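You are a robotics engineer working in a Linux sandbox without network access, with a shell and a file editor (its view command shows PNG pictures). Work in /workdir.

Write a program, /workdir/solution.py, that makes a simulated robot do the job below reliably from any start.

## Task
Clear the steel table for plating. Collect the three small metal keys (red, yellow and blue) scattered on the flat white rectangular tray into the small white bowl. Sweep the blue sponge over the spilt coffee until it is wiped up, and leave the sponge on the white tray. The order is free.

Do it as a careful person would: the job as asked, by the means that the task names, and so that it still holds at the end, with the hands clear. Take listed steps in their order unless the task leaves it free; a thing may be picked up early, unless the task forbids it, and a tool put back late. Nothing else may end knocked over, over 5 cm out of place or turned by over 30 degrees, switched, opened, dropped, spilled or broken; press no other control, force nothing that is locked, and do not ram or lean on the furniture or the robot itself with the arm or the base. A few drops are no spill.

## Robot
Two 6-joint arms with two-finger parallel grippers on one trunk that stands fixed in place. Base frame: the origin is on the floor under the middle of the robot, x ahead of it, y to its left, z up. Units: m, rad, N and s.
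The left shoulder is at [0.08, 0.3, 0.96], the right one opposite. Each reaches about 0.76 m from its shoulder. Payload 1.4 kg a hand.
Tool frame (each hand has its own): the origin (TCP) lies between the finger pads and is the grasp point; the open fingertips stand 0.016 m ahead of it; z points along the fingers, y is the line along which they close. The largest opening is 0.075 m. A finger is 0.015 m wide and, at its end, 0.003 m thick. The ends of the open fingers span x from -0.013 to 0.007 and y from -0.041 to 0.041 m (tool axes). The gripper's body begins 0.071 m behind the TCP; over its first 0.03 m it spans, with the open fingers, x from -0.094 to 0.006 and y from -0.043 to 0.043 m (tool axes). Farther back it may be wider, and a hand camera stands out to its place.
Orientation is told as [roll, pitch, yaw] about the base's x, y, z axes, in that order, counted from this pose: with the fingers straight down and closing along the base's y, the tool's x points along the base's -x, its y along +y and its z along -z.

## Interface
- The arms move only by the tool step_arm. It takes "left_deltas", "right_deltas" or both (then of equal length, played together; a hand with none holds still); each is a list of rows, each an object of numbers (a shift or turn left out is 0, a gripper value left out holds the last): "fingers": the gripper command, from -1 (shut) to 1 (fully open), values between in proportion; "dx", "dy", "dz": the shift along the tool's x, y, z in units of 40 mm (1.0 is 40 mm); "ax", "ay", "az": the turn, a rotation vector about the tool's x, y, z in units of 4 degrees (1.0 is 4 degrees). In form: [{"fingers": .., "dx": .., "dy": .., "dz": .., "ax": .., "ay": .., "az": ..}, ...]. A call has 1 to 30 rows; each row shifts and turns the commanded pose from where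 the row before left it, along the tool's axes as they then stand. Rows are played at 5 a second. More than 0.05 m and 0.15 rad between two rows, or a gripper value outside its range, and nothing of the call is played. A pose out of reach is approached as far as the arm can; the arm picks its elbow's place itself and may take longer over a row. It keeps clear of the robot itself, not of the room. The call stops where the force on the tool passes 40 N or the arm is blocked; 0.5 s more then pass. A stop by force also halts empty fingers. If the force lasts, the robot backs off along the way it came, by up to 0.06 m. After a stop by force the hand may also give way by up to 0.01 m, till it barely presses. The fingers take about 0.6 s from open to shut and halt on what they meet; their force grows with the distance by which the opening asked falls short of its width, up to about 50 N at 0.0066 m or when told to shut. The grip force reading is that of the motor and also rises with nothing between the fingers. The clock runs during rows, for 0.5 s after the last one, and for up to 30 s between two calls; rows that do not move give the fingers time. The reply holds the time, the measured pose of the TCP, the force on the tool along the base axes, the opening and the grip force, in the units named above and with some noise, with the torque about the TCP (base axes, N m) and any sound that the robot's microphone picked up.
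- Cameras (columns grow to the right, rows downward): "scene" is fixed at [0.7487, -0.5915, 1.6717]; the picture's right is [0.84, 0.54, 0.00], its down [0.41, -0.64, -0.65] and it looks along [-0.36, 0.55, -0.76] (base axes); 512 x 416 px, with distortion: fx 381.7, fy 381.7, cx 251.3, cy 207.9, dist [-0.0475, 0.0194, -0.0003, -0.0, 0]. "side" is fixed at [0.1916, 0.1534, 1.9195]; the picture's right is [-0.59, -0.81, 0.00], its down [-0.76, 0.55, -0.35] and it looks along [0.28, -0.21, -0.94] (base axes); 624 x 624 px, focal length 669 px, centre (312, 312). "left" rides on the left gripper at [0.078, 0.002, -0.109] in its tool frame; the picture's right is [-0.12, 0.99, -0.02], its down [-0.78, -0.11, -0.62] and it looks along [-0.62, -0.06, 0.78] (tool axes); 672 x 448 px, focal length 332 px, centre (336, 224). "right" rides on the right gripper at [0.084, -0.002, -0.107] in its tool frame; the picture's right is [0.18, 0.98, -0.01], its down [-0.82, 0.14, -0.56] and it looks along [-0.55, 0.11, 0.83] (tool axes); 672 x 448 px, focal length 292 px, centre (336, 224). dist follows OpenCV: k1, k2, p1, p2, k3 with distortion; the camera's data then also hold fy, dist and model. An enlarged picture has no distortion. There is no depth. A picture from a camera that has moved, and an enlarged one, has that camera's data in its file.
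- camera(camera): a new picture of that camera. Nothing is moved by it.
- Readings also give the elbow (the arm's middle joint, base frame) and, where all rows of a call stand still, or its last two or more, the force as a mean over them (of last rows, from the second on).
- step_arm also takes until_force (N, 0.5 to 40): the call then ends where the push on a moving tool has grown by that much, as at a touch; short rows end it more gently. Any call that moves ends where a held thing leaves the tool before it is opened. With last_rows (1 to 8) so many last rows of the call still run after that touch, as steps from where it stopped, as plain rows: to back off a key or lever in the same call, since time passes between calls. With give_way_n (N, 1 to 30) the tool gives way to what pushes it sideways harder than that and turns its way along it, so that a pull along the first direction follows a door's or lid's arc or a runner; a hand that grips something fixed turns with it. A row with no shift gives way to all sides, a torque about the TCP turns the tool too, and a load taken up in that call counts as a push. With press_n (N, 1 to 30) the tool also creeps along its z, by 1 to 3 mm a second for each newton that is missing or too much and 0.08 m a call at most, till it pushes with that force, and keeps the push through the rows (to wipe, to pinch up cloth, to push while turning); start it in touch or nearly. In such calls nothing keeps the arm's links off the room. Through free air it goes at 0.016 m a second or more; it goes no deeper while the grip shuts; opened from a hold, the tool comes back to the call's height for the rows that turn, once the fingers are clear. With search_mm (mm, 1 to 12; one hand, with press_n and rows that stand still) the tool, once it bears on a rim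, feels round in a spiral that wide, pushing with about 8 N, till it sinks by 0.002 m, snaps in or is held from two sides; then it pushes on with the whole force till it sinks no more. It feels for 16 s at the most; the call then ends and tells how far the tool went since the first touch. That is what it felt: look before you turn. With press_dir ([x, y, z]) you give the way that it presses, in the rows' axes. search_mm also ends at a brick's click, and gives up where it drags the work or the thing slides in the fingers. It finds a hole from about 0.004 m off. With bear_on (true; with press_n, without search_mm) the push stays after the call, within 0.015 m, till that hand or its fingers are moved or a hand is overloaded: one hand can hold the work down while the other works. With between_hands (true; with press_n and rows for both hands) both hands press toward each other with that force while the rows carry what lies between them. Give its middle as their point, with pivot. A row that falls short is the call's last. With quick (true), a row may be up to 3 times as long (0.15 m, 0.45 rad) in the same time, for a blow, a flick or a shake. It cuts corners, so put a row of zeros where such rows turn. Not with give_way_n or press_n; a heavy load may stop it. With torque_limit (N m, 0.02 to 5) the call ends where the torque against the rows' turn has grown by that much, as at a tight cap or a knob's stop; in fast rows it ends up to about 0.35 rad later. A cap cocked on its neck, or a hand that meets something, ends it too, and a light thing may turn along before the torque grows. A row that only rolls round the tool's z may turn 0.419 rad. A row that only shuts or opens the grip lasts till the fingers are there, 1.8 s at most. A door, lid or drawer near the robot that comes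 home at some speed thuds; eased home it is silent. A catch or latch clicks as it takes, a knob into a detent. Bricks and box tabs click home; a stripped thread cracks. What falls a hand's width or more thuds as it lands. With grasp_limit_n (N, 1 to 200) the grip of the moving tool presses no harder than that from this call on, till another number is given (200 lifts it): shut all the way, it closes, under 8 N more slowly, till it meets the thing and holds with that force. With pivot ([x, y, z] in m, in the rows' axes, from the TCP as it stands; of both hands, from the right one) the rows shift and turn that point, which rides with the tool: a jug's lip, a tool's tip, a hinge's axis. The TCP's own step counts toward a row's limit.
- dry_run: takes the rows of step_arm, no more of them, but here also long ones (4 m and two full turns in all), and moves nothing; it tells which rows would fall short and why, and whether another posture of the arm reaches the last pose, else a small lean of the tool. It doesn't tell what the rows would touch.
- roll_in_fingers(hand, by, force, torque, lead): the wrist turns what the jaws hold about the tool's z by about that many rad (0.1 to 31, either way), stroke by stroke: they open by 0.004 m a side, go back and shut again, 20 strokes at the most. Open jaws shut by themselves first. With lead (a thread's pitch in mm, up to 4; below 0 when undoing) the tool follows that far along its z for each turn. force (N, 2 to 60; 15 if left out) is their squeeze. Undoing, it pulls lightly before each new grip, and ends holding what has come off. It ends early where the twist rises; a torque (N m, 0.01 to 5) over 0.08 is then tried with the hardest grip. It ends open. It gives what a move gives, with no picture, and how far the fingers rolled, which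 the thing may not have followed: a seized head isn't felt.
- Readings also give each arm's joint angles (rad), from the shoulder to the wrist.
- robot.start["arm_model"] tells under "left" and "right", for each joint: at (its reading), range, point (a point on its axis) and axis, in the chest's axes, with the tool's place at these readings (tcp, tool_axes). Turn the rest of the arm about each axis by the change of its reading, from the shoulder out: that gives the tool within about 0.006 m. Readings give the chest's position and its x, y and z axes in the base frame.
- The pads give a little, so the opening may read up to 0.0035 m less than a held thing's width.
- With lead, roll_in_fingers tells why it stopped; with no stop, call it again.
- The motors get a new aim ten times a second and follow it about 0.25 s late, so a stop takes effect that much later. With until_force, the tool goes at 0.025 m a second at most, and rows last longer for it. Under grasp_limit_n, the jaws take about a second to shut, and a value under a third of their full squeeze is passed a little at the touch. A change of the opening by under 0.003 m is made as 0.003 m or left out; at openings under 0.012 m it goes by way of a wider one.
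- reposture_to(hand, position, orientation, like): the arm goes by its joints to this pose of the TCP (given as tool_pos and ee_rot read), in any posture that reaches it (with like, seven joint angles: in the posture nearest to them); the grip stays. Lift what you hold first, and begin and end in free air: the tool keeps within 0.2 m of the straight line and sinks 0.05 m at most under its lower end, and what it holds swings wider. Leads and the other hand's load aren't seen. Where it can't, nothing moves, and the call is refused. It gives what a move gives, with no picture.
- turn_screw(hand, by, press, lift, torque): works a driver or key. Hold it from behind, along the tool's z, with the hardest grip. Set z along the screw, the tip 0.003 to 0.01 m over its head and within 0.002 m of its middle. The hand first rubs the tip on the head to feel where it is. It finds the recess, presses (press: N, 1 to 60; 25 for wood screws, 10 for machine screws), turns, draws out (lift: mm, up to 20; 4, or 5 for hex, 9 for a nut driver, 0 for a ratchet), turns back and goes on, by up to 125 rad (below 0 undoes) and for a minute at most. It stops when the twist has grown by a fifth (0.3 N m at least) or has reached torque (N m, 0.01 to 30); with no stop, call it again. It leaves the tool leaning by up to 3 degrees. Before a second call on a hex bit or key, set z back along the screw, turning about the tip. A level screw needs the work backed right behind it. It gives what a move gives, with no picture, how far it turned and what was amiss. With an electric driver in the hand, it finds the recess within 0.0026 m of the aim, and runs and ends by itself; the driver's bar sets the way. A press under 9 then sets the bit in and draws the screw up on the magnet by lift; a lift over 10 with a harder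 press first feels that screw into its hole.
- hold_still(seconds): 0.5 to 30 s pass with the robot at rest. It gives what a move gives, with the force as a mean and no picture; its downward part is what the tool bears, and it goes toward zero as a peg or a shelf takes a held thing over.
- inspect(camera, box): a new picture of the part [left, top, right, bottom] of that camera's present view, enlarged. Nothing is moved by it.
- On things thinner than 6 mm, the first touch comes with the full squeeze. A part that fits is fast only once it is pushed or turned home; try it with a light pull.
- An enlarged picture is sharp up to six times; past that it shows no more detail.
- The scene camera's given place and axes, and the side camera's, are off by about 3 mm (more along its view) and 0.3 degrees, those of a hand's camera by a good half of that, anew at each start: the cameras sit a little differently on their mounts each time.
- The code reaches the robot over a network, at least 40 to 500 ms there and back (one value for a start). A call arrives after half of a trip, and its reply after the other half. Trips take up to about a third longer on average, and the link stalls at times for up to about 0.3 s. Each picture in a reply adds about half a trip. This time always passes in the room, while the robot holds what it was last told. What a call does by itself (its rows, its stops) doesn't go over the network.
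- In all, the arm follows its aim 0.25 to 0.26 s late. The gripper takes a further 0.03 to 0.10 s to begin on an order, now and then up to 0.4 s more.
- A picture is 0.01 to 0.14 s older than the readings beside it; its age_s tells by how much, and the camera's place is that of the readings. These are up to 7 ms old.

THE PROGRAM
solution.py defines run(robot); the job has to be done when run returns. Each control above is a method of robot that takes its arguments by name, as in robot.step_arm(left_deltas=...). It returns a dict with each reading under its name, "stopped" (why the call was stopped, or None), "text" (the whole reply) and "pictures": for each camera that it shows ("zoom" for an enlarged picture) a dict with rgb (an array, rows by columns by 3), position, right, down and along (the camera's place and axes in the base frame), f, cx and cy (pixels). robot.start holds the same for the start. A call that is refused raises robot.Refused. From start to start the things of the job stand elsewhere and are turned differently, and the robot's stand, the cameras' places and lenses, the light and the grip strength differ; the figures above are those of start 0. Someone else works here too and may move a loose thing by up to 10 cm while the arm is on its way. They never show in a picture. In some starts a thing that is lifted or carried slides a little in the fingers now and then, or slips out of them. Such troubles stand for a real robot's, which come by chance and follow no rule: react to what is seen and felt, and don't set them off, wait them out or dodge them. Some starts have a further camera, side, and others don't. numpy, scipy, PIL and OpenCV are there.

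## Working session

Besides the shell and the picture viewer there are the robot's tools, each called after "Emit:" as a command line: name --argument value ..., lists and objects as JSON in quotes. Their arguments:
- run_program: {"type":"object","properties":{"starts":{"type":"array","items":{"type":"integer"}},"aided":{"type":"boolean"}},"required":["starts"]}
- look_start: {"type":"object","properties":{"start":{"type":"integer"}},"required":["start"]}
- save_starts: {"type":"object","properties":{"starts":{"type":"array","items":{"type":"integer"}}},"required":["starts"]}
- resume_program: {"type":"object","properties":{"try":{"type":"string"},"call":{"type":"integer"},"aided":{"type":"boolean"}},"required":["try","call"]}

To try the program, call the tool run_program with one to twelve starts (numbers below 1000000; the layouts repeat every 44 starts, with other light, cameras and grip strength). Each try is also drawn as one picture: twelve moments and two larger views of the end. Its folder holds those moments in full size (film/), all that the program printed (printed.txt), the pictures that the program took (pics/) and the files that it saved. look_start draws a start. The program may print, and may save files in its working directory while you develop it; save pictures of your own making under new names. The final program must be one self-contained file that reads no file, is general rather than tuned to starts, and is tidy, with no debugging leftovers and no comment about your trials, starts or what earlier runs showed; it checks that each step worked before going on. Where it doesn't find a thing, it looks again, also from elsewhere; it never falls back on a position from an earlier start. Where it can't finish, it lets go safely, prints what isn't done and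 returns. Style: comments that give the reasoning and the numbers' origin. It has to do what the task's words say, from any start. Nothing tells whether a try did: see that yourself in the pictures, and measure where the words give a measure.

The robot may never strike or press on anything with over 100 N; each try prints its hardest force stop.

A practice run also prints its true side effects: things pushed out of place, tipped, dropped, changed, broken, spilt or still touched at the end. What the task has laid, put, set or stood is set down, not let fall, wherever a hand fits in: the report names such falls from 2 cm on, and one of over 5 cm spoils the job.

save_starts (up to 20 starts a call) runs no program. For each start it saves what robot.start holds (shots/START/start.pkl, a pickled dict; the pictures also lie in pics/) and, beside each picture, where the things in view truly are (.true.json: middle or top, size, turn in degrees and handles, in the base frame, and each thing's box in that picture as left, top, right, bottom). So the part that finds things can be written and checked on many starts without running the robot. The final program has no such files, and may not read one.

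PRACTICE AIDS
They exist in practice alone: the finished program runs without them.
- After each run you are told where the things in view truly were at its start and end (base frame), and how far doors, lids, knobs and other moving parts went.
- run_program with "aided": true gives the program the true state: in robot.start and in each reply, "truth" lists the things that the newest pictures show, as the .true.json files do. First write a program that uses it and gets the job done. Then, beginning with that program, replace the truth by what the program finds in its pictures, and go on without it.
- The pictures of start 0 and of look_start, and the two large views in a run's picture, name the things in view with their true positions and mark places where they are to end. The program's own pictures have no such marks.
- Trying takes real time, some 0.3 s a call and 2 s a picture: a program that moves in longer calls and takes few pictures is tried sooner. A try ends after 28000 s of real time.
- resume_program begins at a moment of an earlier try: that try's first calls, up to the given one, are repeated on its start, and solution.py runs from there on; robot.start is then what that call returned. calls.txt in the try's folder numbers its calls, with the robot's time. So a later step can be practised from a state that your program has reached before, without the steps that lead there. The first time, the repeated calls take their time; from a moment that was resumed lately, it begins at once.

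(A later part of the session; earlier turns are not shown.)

```bash
cd /workdir; cat src/p5*.py src/p6*.py
```

```text
# ------------------------------------------------------------------- looking

class Eyes:
    """Takes pictures and hands what they show to the world."""

    def __init__(self, robot, world, arms):
        self.robot, self.world, self.arms = robot, world, arms

    def take(self, camera):
        data = self.robot.camera(camera=camera)["pictures"][camera]
        picture = Picture(camera, data, self.world.white[camera])
        if camera in HANDS and camera not in self.world.load:
            self.world.see_fingers(picture)
        return self.world.aim(picture)

    def enlarged(self, centre, radius, cameras=None):
        """The ball round a place, from each fixed camera in turn that sees much of it."""
        for camera in cameras or self.world.fixed:
            whole = self.world.aim(self.world.cameras[camera])
            if whole.shows(centre + 0.45 * radius * level(np.arange(12) * np.pi / 6)).mean() < 0.3:
                continue
            size = np.array(whole.clear.shape[::-1])
            pixel, scale = whole.project(centre)
            half = size * np.clip(radius * scale / size.min(), 1 / 12, 0.49)
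            pixel = np.clip(pixel, half, size - half)
            reply = self.robot.inspect(camera=camera,
                                       box=[int(v) for v in (*(pixel - half), *(pixel + half))])
            yield self.world.aim(Picture(camera, reply["pictures"]["zoom"],
                                         self.world.white[camera]))

    def overviews(self):
        """Whole pictures from ever new places: the arms at home, then each swung inward."""
        for arm in self.arms.values():
            arm.go_home()
        yield from map(self.take, self.world.fixed + list(HANDS))
        for arm, inward in zip(self.arms.values(), (-1, 1)):
            arm.travel(np.r_[inward * rad(35), arm.home[1:]])
            yield from map(self.take, self.world.fixed + [arm.hand])
            arm.go_home()

    def look(self, hand, *names):
        """Which of these things the hand's camera shows now."""
        picture = self.take(hand)
        return [name for name in names if self.world.see(picture, name)]

    def check(self, name):
        """Whether a fixed camera shows a thing at or near its last place."""
        pictures = self.enlarged(self.world.place(name), SHAPES[name].radius + 0.08)
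        return any(self.world.see(picture, name) for picture in pictures)

    def hunt(self, name, centre, radius):
        """Find a thing whose place is not known: the likeliest places, each enlarged."""
        world, shape = self.world, SHAPES[name]
        world.standing.discard(name)
        for picture in self.overviews():
            for score, p, yaw in search(picture, shape, world.floor(centre), radius, 3, 0.05):
                if score < 0.27:
                    break
                world.put(name, p, yaw)
                closer = ([picture] if picture.camera in HANDS else
                          self.enlarged(p, shape.radius + 0.04, [picture.camera]))
                if any(world.see(view, name, 0.04) for view in closer):
                    return True
        return False

    def in_bowl(self, key, picture):
        """Whether a patch of the key's colour, wider than a blade, shows within the bowl's rim."""
        rim = self.world.place("bowl") + UP * SHAPES["bowl"].height
        view = TopView(picture, rim, 0.07, 0.001)
        colour = ((view.of(picture.tint(*KEY_TINTS[key])) > 0.7) & view.clear
                  & (self.world.beyond("bowl", view.points) < -0.003))
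        nearer = (picture.p[2] - rim[2]) / (picture.p[2] - rim[2] + 0.035)
        return cv2.erode(colour.astype(np.uint8), disc(max(round(6.5 * nearer), 3))).any()


# ------------------------------------------------------------------ planning

# The middle of the pads at the height of a key, in tool axes.
PAD = np.array([-0.001, 0, 0.013])
# Ways to take a key, each also mirrored: a cost, the middle of the grip, the closing
# line's angle to the blade in degrees, and the width that the open fingers must clear.
# Across the head is best. Askew, corner to corner, lengthwise or by the blade serve
# where the rim or a neighbour is near, or the stretched arm can't turn its hand.
KEY_GRIPS = [(0.0, (0, 0), 90, 0.028), (0.2, (0.01, 0), 90, 0.028), (0.3, (-0.01, 0), 90, 0.028),
             (0.3, (0, 0), 78, 0.032), (0.7, (0, 0), 66, 0.038), (1.4, (0, 0), 56, 0.045),
             (1.8, (0, 0), 32, 0.052), (2.0, (0.038, 0), 90, 0.013), (2.6, (0, 0.006), 18, 0.051),
             (2.8, (0.04, 0), 70, 0.02), (3.0, (0.052, 0), 90, 0.013), (4.0, (0, 0.012), 0, 0.045)]
KEY_GRIPS = [(cost, np.array([x, side * y, 0]), side * rad(angle), width)
             for cost, (x, y), angle, width in KEY_GRIPS for side in (1, -1)[:1 + (angle != 90)]]


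class Choice:
    """The cheapest of the tool poses offered to it that the arm reaches without a bump."""

    def __init__(self, arm, touched):
        self.arm, self.world, self.touched = arm, arm.world, touched
        self.cost, self.pose, self.gap, self.label = np.inf, None, None, None

    def offer(self, p, R, cost, gap, load=None, label=None):
        """`load` holds further points, in tool axes, that must keep clear like fingertips."""
        q, reached = self.world.motors(self.arm.hand, p, R)
        # A wrist near its middle and an elbow not stretched leave room to correct.
        cost = cost + 0.3 * q[:, 4]**2 + 0.25 * q[:, 5]**2 + ramp(q[:, 2], 0.5, 0.25)
        order = np.flatnonzero(reached)[np.argsort(cost[reached])][:4000]
        for first in range(0, len(order), 40):
            some = order[first:first + 40]
            if cost[some[0]] >= self.cost:
                break
            total = cost[some] + self.crowding(p[some], R[some], gap, load)
            if total.min() < self.cost:
                best = some[total.argmin()]
                self.cost, self.pose = total.min(), (p[best], R[best])
                self.gap, self.label = gap, label
        return self

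    def clearance(self, points):
        gaps = [np.ones(len(points))]
        for name in self.world.standing - {self.touched}:
            p, R = self.world.pose(name)
            if length(points[:, 0] - p).min() < SHAPES[name].radius + 0.25:
                gaps.append(SHAPES[name].distance((points - p) @ R).min(1))
        return np.min(gaps, 0)

    def crowding(self, p, R, gap, load):
        def toll(room, needed, ample):
            return np.where(room < needed, np.inf, 4 * ramp(room, ample, needed)**2)

        parts = self.world.hand_parts(self.arm.hand, gap)
        fine = [filled(part, 0.007) for part in parts[:2]] + ([] if load is None else [load])
        fine += [filled(part, 0.014) for part in parts[2:4]]
        bulk = placed(np.vstack([filled(part, 0.025) for part in parts[4:]]), p, R)
        height = bulk[..., 2].min(1) - self.world.table
        # The fingertips land within 2 mm of their aim, the bulk of the hand within 6 mm.
        return (toll(self.clearance(placed(np.vstack(fine), p, R)), 0.002, 0.007)
                + toll(np.minimum(self.clearance(bulk), height), 0.006, 0.025)
                + ramp(height, CROSSING, 0))

    def motors(self):
        if self.pose is None:
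            raise Trouble(f"the {self.arm.hand} hand has no free pose for the {self.touched}")
        return self.world.motors(self.arm.hand, *self.pose)[0]


def key_grasp(arm, key, tilt, failures):
    """The best grasp of a key, with the fingertips on the floor that it lies on."""
    choice = Choice(arm, key)
    p, R = arm.world.pose(key)
    for index, (cost, middle, angle, width) in enumerate(KEY_GRIPS):
        side, tilts = combinations([-1, 1], rad(np.arange(5, 53, 2.5)))
        hands = attitude(heading_of(R[:, 0]) + angle + side * np.pi / 2, tilts)
        places = arm.world.floor(p + R @ middle) - hands @ PAD
        places[:, 2] -= ((finger(1, 0, [0]) - PAD) @ hands[:, 2].T).min(0)
        cost = cost + 1.5 * failures.count((key, index)) + ((tilts - tilt) / rad(25))**2
        for margin, risk in ((0.007, 0.0), (0.004, 1.0)):
            # Nothing else may stand where the fingertips close.
            swept = np.vstack([filled(finger(side, width + margin * k, [0, 1]), 0.007)
                               for side in (-1, 1) for k in (-1, 0.5)])
            choice.offer(places, hands, cost + risk, width + 2 * margin, swept, (key, index))
    return choice


def sponge_grasp(arm, tilt):
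    """Across the sponge's width, with the fingertips 10 mm over its underside."""
    p, R = arm.world.pose("sponge")
    side, tilts, back = combinations([0, np.pi], rad(np.arange(15, 51, 2.5)), [0, 0.012, 0.024])
    heading = heading_of(R[:, 0]) + side
    hands = attitude(heading, tilts)
    places = p + UP * 0.015 - level(heading) * back[:, None] - hands @ PAD * UP
    cost = ((tilts - tilt) / rad(6))**2 + (back / 0.016)**2
    return Choice(arm, "sponge").offer(places, hands, cost, OPEN)


def bowl_release(arm, key, grip, gap, pile):
    """The key as low, central and level in the bowl as reach and room allow."""
    bowl = arm.world.place("bowl")
    out = arm.radial(bowl)[1]
    heading, tilt, lean, short, rise = combinations(
        rad(np.arange(-60, 61, 20)), rad(np.arange(5, 71, 5)), rad(np.arange(-60, 61, 20)),
        np.arange(-0.016, 0.045, 0.008), [0, 0.005, 0.01, 0.016, 0.024])
    hands = attitude(out + heading, tilt, lean)
    # A level key fits from 22 mm up, and each key in the bowl adds its thickness.
    height = np.minimum(0.028 + 0.007 * pile + rise, 0.058)
    middle = grip[0] + grip[1] @ KEY_MIDDLE
    places = bowl + UP * height[:, None] - level(out) * short[:, None] - hands @ middle
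    slant = np.arccos(np.clip((hands @ grip[1])[:, 2, 2], -1, 1))
    cost = rise / 0.003 + (short / 0.014)**2 + (slant / rad(22))**2
    return Choice(arm, key).offer(places, hands, cost, gap, placed(SHAPES[key].points, *grip))


def tray_release(arm, name, grip, gap, taker=None):
    """A thing flat on the tray: near its middle, or where the arm `taker` gets at it well."""
    world, shape = arm.world, SHAPES[name]
    x, y, yaw, pitch = combinations(np.arange(-0.07, 0.071, 0.01), np.arange(-0.1, 0.101, 0.01),
                                    rad(np.arange(0, 360, 15)), rad([0, 8]))
    spots = placed(np.stack([x, y, 0 * x + TRAY_FLOOR], 1), *world.pose("tray"))
    hands = about(2, yaw) @ grip[1].T @ about(1, -pitch)
    corners = np.vstack([c + r * np.sign(c - c.mean(0)) for c, r in shape.parts])
    outline = placed(corners, spots, hands @ grip[1])
    spots[:, 2] += spots[:, 2] - outline[..., 2].min(1)
    room = -world.beyond("tray", outline).max(1)
    cost = np.where(room < 0.008, np.inf, 4 * ramp(room, 0.03, 0.008)**2) + pitch / rad(4)
    if taker:
        distance, heading = taker.radial(spots)
        cost += 22 * ramp(distance, 0.55, 0.75)**2 + 2 * np.abs(np.sin(yaw - heading))
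    else:
        cost += np.hypot(x, y) / 0.05
    return Choice(arm, name).offer(spots - hands @ grip[0], hands, cost, gap,
                                   placed(shape.points, *grip))
```

```bash
cd /workdir; cat src/p7*.py
```

```text
# ------------------------------------------------------------------- the job

SPONGE_GAP = 0.04  # squeezes the sponge with about 7 N


class Job:
    """Keys first, so that the tray is free for the sponge afterwards."""

    def __init__(self, robot):
        self.troubles = (Trouble, robot.Refused)
        self.world = World(robot.start)
        self.arms = {hand: Arm(robot, self.world, hand) for hand in HANDS}
        self.eyes = Eyes(robot, self.world, self.arms)
        self.collected, self.lost, self.relayed, self.failures = [], [], [], []
        self.early_views, self.stain, self.wiped, self.sponge_left = [], None, False, False

    def use(self, hand):
        """One arm works at a time; the other waits at home."""
        for arm in self.arms.values():
            if arm.hand != hand:
                arm.go_home()
        return self.arms[hand]

    def persist(self, step, done, tries):
        """Repeat a step until it is done, clearing the hands after each mishap."""
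        for _ in range(tries):
            if done():
                break
            try:
                step()
            except self.troubles as trouble:
                print(f"Trying again: {trouble}.")
                self.clear_hands()
        return done()

    def clear_hands(self):
        """Set down what a hand still holds, open it and take it home."""
        for arm in sorted(self.arms.values(), key=lambda arm: arm.goal is arm.home):
            for step in (self.set_on_tray, self.set_down_here, self.withdraw, self.withdraw):
                try:
                    if arm.holds() != (step == self.withdraw):
                        step(arm)
                except self.troubles as trouble:
                    print(f"While clearing the hands: {trouble}.")

    def withdraw(self, arm):
        if self.world.load.pop(arm.hand, None):
            arm.set_gap(self.world.gap[arm.hand] + 0.015)
        arm.go_home()

    # -- finding

    def middle(self):
        """The middle of what the arms reach."""
        return np.array([0.35, 0, self.world.table])

    def survey(self):
        world, eyes = self.world, self.eyes
        if "tray" not in world.standing:
            # The tray is faint in a whole picture, so a key leads to it.
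            key = next((key for key in KEYS[::-1] if eyes.hunt(key, self.middle(), 0.7)), None)
            if not (key and eyes.hunt("tray", world.place(key), 0.15)
                    or eyes.hunt("tray", self.middle(), 0.6)):
                raise Trouble("the tray isn't to be seen")
            world.standing.discard(key)
        tray = world.place("tray")
        for picture in eyes.enlarged(tray, 0.16):
            for key in KEYS:
                if key not in world.standing:
                    world.put(key, tray, 0, flat=True)
                world.see(picture, key, 0.16)
        if "bowl" not in world.standing:
            eyes.hunt("bowl", tray, 0.45)
        if "sponge" in world.standing or eyes.hunt("sponge", self.middle(), 0.75):
            # The coffee is pictured now, before anything can come to cover it.
            self.early_views = list(eyes.enlarged(world.place("sponge"), 0.2))

    def need(self, name, radius=0.6):
        """Make sure of a thing's place, hunting for it if it has gone from there."""
        if name in self.world.standing and self.eyes.check(name):
            return
        if not self.eyes.hunt(name, self.world.place("tray"), radius):
            raise Trouble(f"the {name} isn't to be seen")

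    def find_key_again(self, key):
        """A key that has left the fingers or its place lies in the bowl or somewhere else."""
        self.need("bowl")
        if any(self.eyes.in_bowl(key, picture)
               for picture in self.eyes.enlarged(self.world.place("bowl"), 0.1)):
            self.collected.append(key)
        elif not self.eyes.hunt(key, self.world.place("tray"), 0.55):
            arm = self.use(self.nearest("bowl").hand)
            arm.travel(arm.view_of(self.world.place("bowl")))
            seen = self.eyes.in_bowl(key, self.eyes.take(arm.hand))
            (self.collected if seen else self.lost).append(key)

    def nearest(self, name):
        return min(self.arms.values(), key=lambda arm: arm.radial(self.world.place(name))[0])

    # -- picking up and setting down

    def approach(self, arm, name, plan, hover):
        """Bring the open hand to `hover` over its grasp of a thing, by its own camera.

        The thing may be moved at any time, so the last picture is taken from just
        above it and has to agree with the plan. Gives the plan and the grasp's angles.
        """
        world = self.world

        def look():
            near = [other for other in (*KEYS, "tray") if other in world.standing - {name}
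                    and length(world.place(other) - world.place(name)) < 0.2]
            if name not in self.eyes.look(arm.hand, name, *near) and not self.eyes.check(name):
                world.standing.discard(name)
                raise Trouble(f"the {name} is not where it was")

        arm.travel(arm.view_of(world.place(name)))
        # Without this a thing moved meanwhile would be taken for an error of the arm.
        self.eyes.check(name)
        look()
        for _ in range(4):
            choice = plan()
            goal, grasp = choice.motors(), within(world.upright(name), choice.pose)
            arm.gap = choice.gap
            arm.travel(arm.raised(goal, hover))
            look()
            aim = carried(world.upright(name), grasp)
            goal, reached = world.motors(arm.hand, *aim, spare=0.0)
            shift, twist = length(difference(aim, choice.pose).reshape(2, 3))
            if reached and shift < 0.012 and twist < rad(10):
                arm.go(arm.raised(goal, hover - 0.004), pace=SLOW, rest=0)
                arm.settle()
                return choice, goal
        raise Trouble(f"the hand doesn't get over the {name}")

    def grip(self, arm, name, gap):
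        world = self.world
        world.load[arm.hand] = name, within(arm.pose(), world.pose(name))
        world.standing.discard(name)
        arm.set_gap(gap)
        if not arm.holds():
            raise Trouble(f"the fingers missed the {name}")

    def check_load(self, arm):
        if not arm.holds():
            raise Trouble(f"the {self.world.load[arm.hand][0]} has slipped out")

    def release_gap(self, arm):
        sponge = self.world.load[arm.hand][0] == "sponge"
        return OPEN if sponge else self.world.gap[arm.hand] + 0.012

    def let_go(self, arm):
        self.check_load(arm)
        arm.ease()
        arm.set_gap(self.release_gap(arm))
        name, grip = self.world.load.pop(arm.hand)
        p, R = carried(arm.pose(), grip)
        self.world.put(name, p, heading_of(R[:, 0]))
        arm.lift(pace=2 * SLOW)

    def carry_over(self, arm, target, plan, height):
        """Carry the load over its place in the bowl or on the tray, until that stays put."""
        for _ in range(5):
            before = self.world.place(target)
            arm.travel(arm.above(plan().motors(), height), height)
            self.check_load(arm)
            if not (self.eyes.look(arm.hand, target) or self.eyes.check(target)):
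                arm.travel(arm.above(arm.view_of(before)))
                if not self.eyes.look(arm.hand, target):
                    self.need(target)
                arm.travel(arm.above(plan().motors(), height), height)
            if length(self.world.place(target) - before) < 0.008:
                return plan().motors()
        raise Trouble(f"the {target} keeps moving")

    def set_on_tray(self, arm, taker=None):
        name, grip = self.world.load[arm.hand]
        gap = self.release_gap(arm)
        goal = self.carry_over(arm, "tray", lambda: tray_release(arm, name, grip, gap, taker),
                               CROSSING)
        arm.travel(arm.raised(goal, 0.015))
        arm.go(arm.raised(goal, -FRICTION), pace=SLOW)
        self.let_go(arm)
        return self.eyes.look(arm.hand, name) or self.eyes.check(name)

    def set_down_here(self, arm):
        arm.lower(arm.raised(arm.goal, -arm.lowest(arm.goal)), SLOW)
        self.let_go(arm)

    # -- keys

    def keys_left(self):
        return [key for key in KEYS if key not in self.collected + self.lost]

    def move_a_key(self):
        world = self.world
        for key in set(self.keys_left()) - world.standing:
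            self.find_key_again(key)
        if "bowl" not in world.standing:
            self.need("bowl")
        # An arm that doesn't reach the bowl lays the key where the other one gets it.
        # It needs a long reach for that, and so a well tilted hand.
        taker = self.nearest("bowl")
        options = []
        for key, arm in itertools.product(self.keys_left(), self.arms.values()):
            relay = arm is not taker and arm.radial(world.place("bowl"))[0] > 0.66
            tilt = rad(42) if relay else np.clip(arm.tilt_for(world.place("bowl")), *rad([20, 40]))
            plan = functools.partial(key_grasp, arm, key, tilt, self.failures)
            grasp = plan()
            cost = grasp.cost
            if relay and grasp.pose:
                grip = within(grasp.pose, world.upright(key))
                cost += (tray_release(arm, key, grip, grasp.gap, taker).cost
                         + 2 + 4 * self.relayed.count(key))
            options.append((cost, key, arm, relay, plan))
        if not options:
            return
        _, key, arm, relay, plan = min(options, key=lambda option: option[0])
        self.pick_key(self.use(arm.hand), key, plan)
        if relay:
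            self.relayed.append(key)
            self.set_on_tray(arm, taker)
        else:
            self.put_in_bowl(arm, key)

    def pick_key(self, arm, key, plan):
        world = self.world
        choice, goal = self.approach(arm, key, plan, 0.022)
        self.failures.append(choice.label)
        # The fingertips go down till they stand on the floor beside the key.
        arm.go(arm.raised(goal, -FRICTION), pace=SLOW)
        if arm.pose()[0][2] - arm.pose(goal)[0][2] > 0.002:
            arm.go(arm.raised(goal, -FRICTION - 0.006), pace=SLOW)
        if arm.pose()[0][2] - arm.pose(goal)[0][2] > 0.0055:
            raise Trouble(f"a finger came down on something beside the {key}")
        arm.ease()
        self.grip(arm, key, 0.0)
        _, middle, angle, width = KEY_GRIPS[choice.label[1]]
        if world.gap[arm.hand] < 0.5 * min(width, HEAD[1]) - 0.004:
            arm.set_gap(choice.gap)
            raise Trouble(f"the fingers hold something too thin for the {key}")
        if world.gap[arm.hand] < HEAD[1] + 0.003:
            # Taken askew, the key has turned square to the fingers.
            p, R = world.load[arm.hand][1]
            square = R @ about(2, wrap(angle - np.pi / 2, np.pi))
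            world.load[arm.hand] = key, (p + (R - square) @ middle, square)
        arm.go(arm.raised(arm.goal, 0.025), pace=SLOW, rest=0)
        self.check_load(arm)
        self.failures.pop()

    def put_in_bowl(self, arm, key):
        world, eyes = self.world, self.eyes
        plan = functools.partial(bowl_release, arm, *world.load[arm.hand], self.release_gap(arm),
                                 len(self.collected))
        goal = self.carry_over(arm, "bowl", plan, CROSSING)
        arm.go(arm.above(goal), rest=0)
        arm.lower(goal, 1.5 * SLOW)
        arm.settle(0.006, 0.004, tries=1)
        self.let_go(arm)
        pictures = itertools.chain([eyes.take(arm.hand)], eyes.enlarged(world.place("bowl"), 0.1))
        if any(eyes.in_bowl(key, picture) for picture in pictures):
            self.collected.append(key)

    # -- coffee

    def find_coffee(self, arm):
        """The largest brown patch near the sponge that the hand's camera confirms."""
        world = self.world

        def candidates(picture, centre, radius):
            if picture.camera not in HANDS:
                picture.p, picture.R = world.camera_pose(picture.camera)
            found = [stain for stain in stains(picture, np.r_[centre[:2], world.table], radius)
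                     if all(world.beyond(name, stain.mean(0)) > 0
                            for name in world.standing & {"tray", "bowl"})]
            return sorted(found, key=len, reverse=True)

        arm.travel(arm.view_of(world.place("sponge")))
        self.eyes.check("sponge")
        near = self.eyes.take(arm.hand)
        world.see(near, "sponge")
        for picture in itertools.chain(self.early_views, [near], self.eyes.overviews()):
            for stain in candidates(picture, world.place("sponge"), 0.35)[:2]:
                self.use(arm.hand).travel(arm.view_of(stain.mean(0)))
                for again in candidates(self.eyes.take(arm.hand), stain.mean(0), 0.09):
                    if length(again.mean(0) - stain.mean(0)) < 0.035:
                        return np.vstack([stain, again])
                if length(stain.mean(0) - world.place("sponge")) < 0.08:
                    return stain  # the sponge has been laid on it
        raise Trouble("the coffee isn't to be seen")

    def pick_sponge(self, arm):
        world = self.world
        # The sponge stays flat, so the hand needs from the start the tilt for its farthest place.
        places = [(world.place("tray"), -0.03)] + ([] if self.wiped else [(self.stain.mean(0), 0.03)])
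        tilt = max(arm.tilt_for(p + farther * level(arm.radial(p)[1]) + 0.03 * UP)
                   for p, farther in places)
        plan = functools.partial(sponge_grasp, arm, np.clip(tilt + rad(3), *rad([25, 48])))
        goal = self.approach(arm, "sponge", plan, 0.038)[1]
        arm.lower(goal, SLOW)
        arm.settle(0.004, 0.003, tries=1)
        self.grip(arm, "sponge", SPONGE_GAP)

    def scrub(self, arm, patch):
        """Sweep the sponge over a patch in widening ovals, pressing with a few newtons."""
        world, grip = self.world, self.world.load[arm.hand][1]
        centre = np.r_[(patch.min(0) + patch.max(0))[:2] / 2, world.table]
        axes = about(2, arm.radial(centre)[1])
        hand = about(2, -heading_of(grip[1].T[:, 2])) @ axes @ grip[1].T
        # Each point of the sweep is moved to the nearest one in reach and clear of the tray.
        x, y = combinations(*[np.arange(-0.06, 0.061, 0.004)] * 2)
        spots = placed(np.stack([x, y, 0 * x], 1), centre, axes)
        outline = placed(SHAPES["sponge"].points[::6], spots, hand @ grip[1])
        pressed = spots - UP * (FRICTION + 0.004) - hand @ grip[0]
        q, free = world.motors(arm.hand, pressed, hand, 0.03)
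        free &= Choice(arm, "sponge").clearance(outline) > 0.01
        if not free.any():
            raise Trouble("the coffee is out of reach")
        angle = np.arange(0, 7.01, 1 / 14) * 2 * np.pi
        size = np.minimum(angle / (3 * np.pi), 1)
        path = [q[free][np.hypot(x[free] - u, y[free] - v).argmin()]
                for u, v in zip(0.03 * size * np.cos(angle), 0.04 * size * np.sin(angle))]
        arm.travel(arm.raised(path[0], 0.025), 0.03)
        self.check_load(arm)
        arm.go(path[0], pace=SLOW, rest=0)
        arm.go(*path, pace=0.025)
        arm.lift(pace=2 * SLOW)
        self.check_load(arm)

    def coffee_left(self, arm):
        """What the cameras still show of the coffee, with the hand swung aside toward the tray."""
        centre = self.stain.mean(0)
        aside = arm.above(arm.view_of(centre))
        aside[0] += 0.25 * np.sign(arm.radial(self.world.place("tray"))[1] - aside[0])
        for stance in (aside, arm.home):
            arm.travel(stance)
            pictures = [self.eyes.take(arm.hand), *self.eyes.enlarged(centre, 0.1)]
            left = [points for points, shown in (traces(picture, self.stain) for picture in pictures)
                    if shown > 0.9]
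            if left:
                return max(left, key=len)
        raise Trouble("the wiped place isn't to be seen")

    def wipe(self):
        self.need("sponge")
        arm = self.use(self.nearest("sponge").hand)
        if self.stain is None:
            self.stain = self.find_coffee(arm)
        self.pick_sponge(arm)
        patch = self.stain
        for _ in range(4):
            if not self.wiped:
                self.scrub(arm, patch)
                patch = self.coffee_left(arm)
                self.wiped = len(patch) * STAIN_CELL**2 < 0.4e-4
        self.set_on_tray(arm)
        arm.go_home()
        self.need("sponge")
        outline = placed(SHAPES["sponge"].points, *self.world.pose("sponge"))
        self.sponge_left = self.world.beyond("tray", outline).max() < 0

    def do(self):
        if self.persist(self.survey, lambda: "tray" in self.world.standing, 2):
            self.persist(self.move_a_key, lambda: not self.keys_left(), 16)
            self.persist(self.wipe, lambda: self.wiped and self.sponge_left, 5)
        self.clear_hands()
        undone = [f"the {key} is not in the bowl" for key in KEYS if key not in self.collected]
        undone += ["the coffee is not wiped up"] * (not self.wiped)
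        undone += ["the sponge is not on the tray"] * (not self.sponge_left)
        print("Not done: " + "; ".join(undone) + "." if undone else "Done.")


def run(robot):
    Job(robot).do()
```

```bash
cd /workdir; cat dev/harness.py dev/lg.py; ls runs/008_start0; head -c 9000 runs/008_start0/trace.txt
```

```text
# ===== development harness
import pickle, traceback, time as _time
np.set_printoptions(precision=1, suppress=True, linewidth=200, floatmode='fixed')
NAMES={'red key':'van key','yellow key':'gas key','blue key':'gate key','sponge':'blue sponge','tray':'flat white tray','bowl':'soup bowl'}
def true(T,n):
    t=T[NAMES[n]]; c=np.array(t['centre']); zt=T['flat white tray']['foot_top_z'][0]
    if 'key' in n:
        a=rad(t['yaw']+90); return c-level(a)*.02-UP*.0045,a
    if n=='sponge':
        k=np.array(t['corners']); return np.r_[c[:2],zt],heading_of(k[0]-k[3]+k[1]-k[2])
    return np.r_[c[:2],zt],rad(t['yaw'])*(n=='tray')
class Rec:
    def __init__(s,robot):
        s._r=robot; s.start=robot.start; s.Refused=robot.Refused; s.log=[]; s.T={}; s.keep('start',{},robot.start); s.f=open('trace.txt','w')
    def keep(s,name,kw,r):
        for t in r.get('truth',[]): s.T[t['name']]=t
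        r=dict(r); r['pictures']={c:dict(d,rgb=cv2.imencode('.png',d['rgb'])[1]) for c,d in r.get('pictures',{}).items()}
        s.log.append((name,kw,r))
    def say(s,*a): print(len(s.log)-1,*a,file=s.f,flush=True)
    def __getattr__(s,name):
        def call(**kw):
            r=getattr(s._r,name)(**kw); s.keep(name,kw,r); return r
        return call
    def save(s): pickle.dump(s.log,open('log.pkl','wb'))
from t1 import *
import glob
def log(run):
    L=pickle.load(open(glob.glob(f'/workdir/runs/{run}/log.pkl')[0],'rb'))
    return L
def rgb(r,c=None):
    d=r['pictures'][c] if c else list(r['pictures'].values())[0]
    return cv2.imdecode(d['rgb'],1)
if __name__=='__main__':
    # lg.py cols width run:idx,idx ...
    cols,W=int(sys.argv[1]),int(sys.argv[2]); ims=[]
    for a in sys.argv[3:]:
        run,_,ix=a.partition(':'); L=log(run); have=[i for i,e in enumerate(L) if i and e[2]['pictures']]
        sel=[]
        for t in (ix or '0-9999').split(','):
            lo,_,hi=t.partition('-'); sel+=[i for i in have if int(lo)<=i<=int(hi or lo)]
        for i in sel:
            im=cv2.resize(rgb(L[i][2]),(W,W*3//4),interpolation=cv2.INTER_AREA); cv2.putText(im,'%s:%d'%(run.split('start')[1],i),(3,14),0,.5,(255,0,255),1); ims.append(im)
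    mosaic(ims,cols,'z'); print(len(ims))
calls.txt
film
film.png
log.pkl
pics
printed.txt
solution.py
trace.txt
3    put blue key [489.5 -66.0 880.0] 
4    find scene blue key 1.00 [-2.6  4.3 -7.4]
4 hunt blue key True
5    put tray [483.1 -65.8 873.7] 
6    find scene tray 1.00 [ 2.2 -4.2  6.0]
6 hunt tray True
7    put red key [485.2 -67.1 880.6] 
7    find scene red key 1.00 [-73.6 -68.8  -0.6]
7    put yellow key [485.2 -67.1 880.6] 
7    find scene yellow key 0.93 [-24.6 -87.4  -0.1]
7    put blue key [485.2 -67.1 880.6] 
7    find scene blue key 1.00 [ 6.0  3.9 -0.6]
8    find side red key 1.00 [-2.0 -6.1 -2.2]
8    find side yellow key 1.00 [-0.1  0.4  1.4]
8    find side blue key 0.97 [-0.3 -0.4  0.4]
9    put bowl [ 553.2 -309.1  883.3] 
10    find scene bowl 1.00 [-1.2  1.8  0.1]
10 hunt bowl True
11    put sponge [485.0 282.0 879.3] 
12    find scene sponge 1.00 [ 1.7  0.5 -0.5]
12 hunt sponge True
16    find scene yellow key 0.96 [-0.1 -0.1 -0.0]
17    find right yellow key 0.94 [6.5 9.9 6.4]
17    find right red key 0.99 [-1.8 -0.5 -0.8]
17    find right blue key 0.95 [-29.9 -89.2  -0.4]
17    put blue key [ 458.2 -154.6  882.3] MOVED 94
17    find right tray 0.82 [-1.0  0.6  1.7]
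17 PRINT Trying again: the right hand has no free pose for the yellow key.
17 clear_hands cpu 13
20    find scene red key 1.00 [-0.1  0.2 -0.2]
21    find right red key 0.91 [0.7 1.3 0.3]
21    find right yellow key 1.00 [ 0.1 -0.1 -0.1]
21    find right blue key 1.00 [-0.3 -0.0  0.2]
21    find right tray 0.99 [-1.0 -0.4  0.6]
23    find right red key 1.00 [-2.3 -1.3 -0.1]
23    find right yellow key 0.99 [0.0 0.0 0.0]
23    find right blue key 1.00 [-0.0 -0.5  0.1]
23    find right tray 1.00 [-1.0 -0.1  0.0]
24   settled r r 0.385 tilt 17 lag [-0.8 -0.7 -0.2] low 21.7 gap 65.0 F 0
24 approach right red key cost 3.1 ('red key', 13) 0.065
25   ease r r 0.388 tilt 18 lag [1.6 0.6 8.6] low 4.4 gap 65.0 F 0
26   set_gap r r 0.388 tilt 18 lag [ 0.7 -0.1  0.5] low 4.5 gap 44.6 F 50
27 put_in_bowl cpu 17
28 PRINT Trying again: the right arm stopped in row 4 (right hand): the held thing left the tool; the commanded pose is now the measured one.
28 clear_hands cpu 17
29   set_gap r r 0.398 tilt 19 lag [-0.1  0.1  0.0] low 83.9 gap 15.0 F 0
30 find_key_again cpu 17
31    find scene bowl 1.00 [-0.1  0.0 -0.2]
32   in_bowl red key scene False
33   in_bowl red key side False
34    put red key [ 407.2 -132.7  884.9] 
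35    find scene red key 1.00 [-0.5 -0.1 -0.7]
35 hunt red key True
37    find scene red key 1.00 [-0.1  0.2 -0.3]
38    find right red key 0.99 [ 0.6  0.6 -0.0]
38    find right yellow key 0.90 [ 0.4  3.5 -0.0]
38    find right blue key 0.90 [ 0.2  2.1 -0.0]
38    find right tray 1.00 [0.9 1.0 0.3]
40    find right red key 0.99 [-1.8 -1.0  0.0]
40    find right yellow key 0.99 [0.2 2.1 0.3]
40    find right blue key 0.99 [-0.3  0.5  0.2]
40    find right tray 0.66 [-5.5 -2.5  0.7]
42   settled r r 0.406 tilt 18 lag [ 0.7 -0.5  1.8] low 23.7 gap 27.0 F 0
42 approach right red key cost 2.6 ('red key', 11) 0.027
43   ease r r 0.406 tilt 18 lag [ 0.8 -0.3  7.9] low 3.8 gap 27.0 F 0
44   set_gap r r 0.405 tilt 18 lag [-0.4  0.0  0.6] low 4.1 gap 6.9 F 36
45 put_in_bowl cpu 25
47    find right bowl 0.95 [16.5 -1.3  3.0]
47    put bowl [ 566.6 -308.1  884.4] MOVED 17
49    find right bowl 0.92 [ 0.1 -0.4  1.8]
51   settled r r 0.520 tilt 15 lag [-0.0  1.6 -1.5] low 21.4 gap 6.9 F 36
51   ease r r 0.520 tilt 15 lag [-0.0  1.6 -1.5] low 21.4 gap 6.9 F 36
52   set_gap r r 0.521 tilt 15 lag [0.2 0.1 1.1] low 22.6 gap 18.9 F 0
52    put red key [ 548.6 -301.9  906.2] 
54   in_bowl red key right True
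57    find scene yellow key 1.00 [ 2.8  2.6 -0.1]
57    put yellow key [ 460.6 -152.2  885.6] MOVED 4
58    find left yellow key 0.94 [ -2.0 -16.1   6.9]
58    find left blue key 0.95 [ 3.7  1.6 -1.1]
58    find left tray 0.84 [2.9 3.0 0.9]
58 PRINT Trying again: the left hand has no free pose for the yellow key.
58 clear_hands cpu 32
61    find scene yellow key 0.98 [ 0.4  1.1 -0.1]
62    find left yellow key 0.95 [-1.1 -0.8  0.3]
62    find left blue key 0.95 [ 1.2  1.7 -0.1]
62    find left tray 0.80 [ 1.8  2.1 -0.4]
62 PRINT Trying again: the left hand has no free pose for the yellow key.
62 clear_hands cpu 35
65    find scene yellow key 0.98 [ 0.4  0.8 -0.1]
66    find left yellow key 0.97 [-0.5 -0.1  0.3]
66    find left blue key 0.97 [0.9 1.3 0.1]
66    find left tray 0.81 [ 1.1  0.6 -0.7]
66 PRINT Trying again: the left hand has no free pose for the yellow key.
66 clear_hands cpu 37
69    find scene yellow key 0.98 [ 0.3  0.7 -0.1]
70    find left yellow key 0.94 [-0.5 -0.3  0.1]
70    find left blue key 0.97 [0.8 1.0 0.0]
70    find left tray 0.82 [ 1.0  0.9 -0.4]
70 PRINT Trying again: the left hand has no free pose for the yellow key.
70 clear_hands cpu 40
73    find scene yellow key 0.98 [ 0.3  0.6 -0.1]
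74    find left yellow key 1.00 [-0.6 -0.6  0.2]
74    find left blue key 1.00 [0.7 0.8 0.0]
74    find left tray 0.82 [ 1.1  0.8 -0.4]
74 PRINT Trying again: the left hand has no free pose for the yellow key.
74 clear_hands cpu 42
77    find scene yellow key 0.99 [ 0.2  0.5 -0.1]
78    find left yellow key 0.98 [-0.4 -0.3  0.2]
78    find left blue key 0.99 [0.5 0.7 0.0]
78    find left tray 0.81 [ 0.8  0.8 -0.3]
78 PRINT Trying again: the left hand has no free pose for the yellow key.
78 clear_hands cpu 45
81    find scene yellow key 0.98 [ 0.2  0.5 -0.1]
82    find left yellow key 1.00 [ 0.1 -0.1  0.2]
82    find left blue key 0.99 [0.5 0.7 0.0]
82    find left tray 0.81 [ 0.9  0.7 -0.3]
82 PRINT Trying again: the left hand has no free pose for the yellow key.
82 clear_hands cpu 47
85    find scene yellow key 0.98 [ 0.2  0.4 -0.1]
86    find left yellow key 0.97 [-0.6  0.0  0.1]
86    find left blue key 1.00 [0.4 0.6 0.0]
86    find left tray 0.80 [ 1.0  1.0 -0.2]
86 PRINT Trying again: the left hand has no free pose for the yellow key.
86 clear_hands cpu 49
89    find scene yellow key 0.97 [ 0.2  0.4 -0.1]
90    find left yellow key 0.99 [-0.5  0.4  0.1]
90    find left blue key 0.99 [0.4 0.6 0.0]
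90    find left tray 0.80 [ 0.7  1.0 -0.2]
90 PRINT Trying again: the left hand has no free pose for the yellow key.
90 clear_hands cpu 52
93    find scene yellow key 0.98 [ 0.2  0.4 -0.1]
94    find left yellow key 0.96 [-0.2 -0.7  0.2]
94    find left blue key 0.99 [0.4 0.5 0.0]
94    find left tray 0.81 [ 0.7  0.5 -0.3]
94 PRINT Trying again: the left hand has no free pose for the yellow key.
94 clear_hands cpu 54
97    find scene yellow key 0.98 [ 0.2  0.3 -0.0]
98    find left yellow key 0.97 [-0.3 -0.2  0.1]
98    find left blue key 0.97 [ 0.3  0.4 -0.0]
98    find left tray 0.80 [ 0.8  1.0 -0.2]
98 PRINT Trying again: the left hand has no free pose for the yellow key.
98 clear_hands cpu 56
101    find scene yellow key 0.97 [ 0.1  0.4 -0.1]
102    find left yellow key 0.99 [-0.1 -0.2  0.2]
102    find left blue key 1.00 [0.4 0.4 0.0]
102    find left tray 0.81 [ 0.7  0.7 -0.3]
102 PRINT Trying again: the left hand has no free pose for the yellow key.
102 clear_hands cpu 59
105    find scene yellow key 0.99 [ 0.1  0.3 -0.1]
106    find left yellow key 0.99 [-0.5 -0.2  0.2]
106    find left blue key 1.00 [0.3 0.4 0.0]
106    find left tray 0.82 [ 0.6  0.5 -0.2]
106 PRINT Trying again: the left hand has no free pose for the yellow key.
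106 clear_hands cpu 61
108    find scene sponge 1.00 [-0.2  0.6 -0.6]
110    find scene sponge 0.99 [-0.1  0.4 -0.4]
111    find left sponge 0.93 [-5.2 -6.1 -2.0]
113 coffee [604.7 265.5 882.3] 72.44
115    find scene sponge 1.00 [ 0.0  0.2 -0.2]
116    find left sponge 0.90 [ 0.6  2.2 -0.6]
118    find left sponge 1.00 [ 0.9 -0.6 -0.3]
119   settled l r 0.425 tilt 29 lag [-1.0 -0.6  1.2] low 43.6 gap 75.0 F 0
119 approach left sponge cost 0.4 None 0.075
121   settled l r 0.425 tilt 30 lag [-0.8 -0.4 -0.7] low 7.7 gap 75.0 F 0
124   set_gap l r 0.428 tilt 31 lag [ 2.4  0.8 -0.8] low -3.5 gap 33.8 F 14
124 scrub cpu 62
135 coffee_left 0.0
135 set_on_tray cpu 62
137    find left tray -- 
138    find scene tray 1.00 [4.7 2.2 0.0]
138    put tray [488.6 -62.6 881.5] MOVED 5
140   ease l r 0.565 tilt 31 lag [ 0.7 -4.3 13.2] low 7.3 gap 41.1 F 10
141   set_gap l r 0.564 tilt 31 lag [-1.6  0.3 -4.7] low 2.9 gap 74.9 F 0
141    put sponge [498.2 -57.4 886.8] 
143    find left sponge 1.00 [ 2.5 -3.8  5.7]
145    find scene sponge 1.00 [-3.8  3.8 -0.3]
145 clear_hands cpu 64
145 PRINT Not done: the yellow key is not in the bowl; the blue key is not in the bowl.
```

```bash
cd /workdir/dev; python lg.py 3 600 008_start0:7,16,17,21,23,35,38,40,58
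```

```text
9
```

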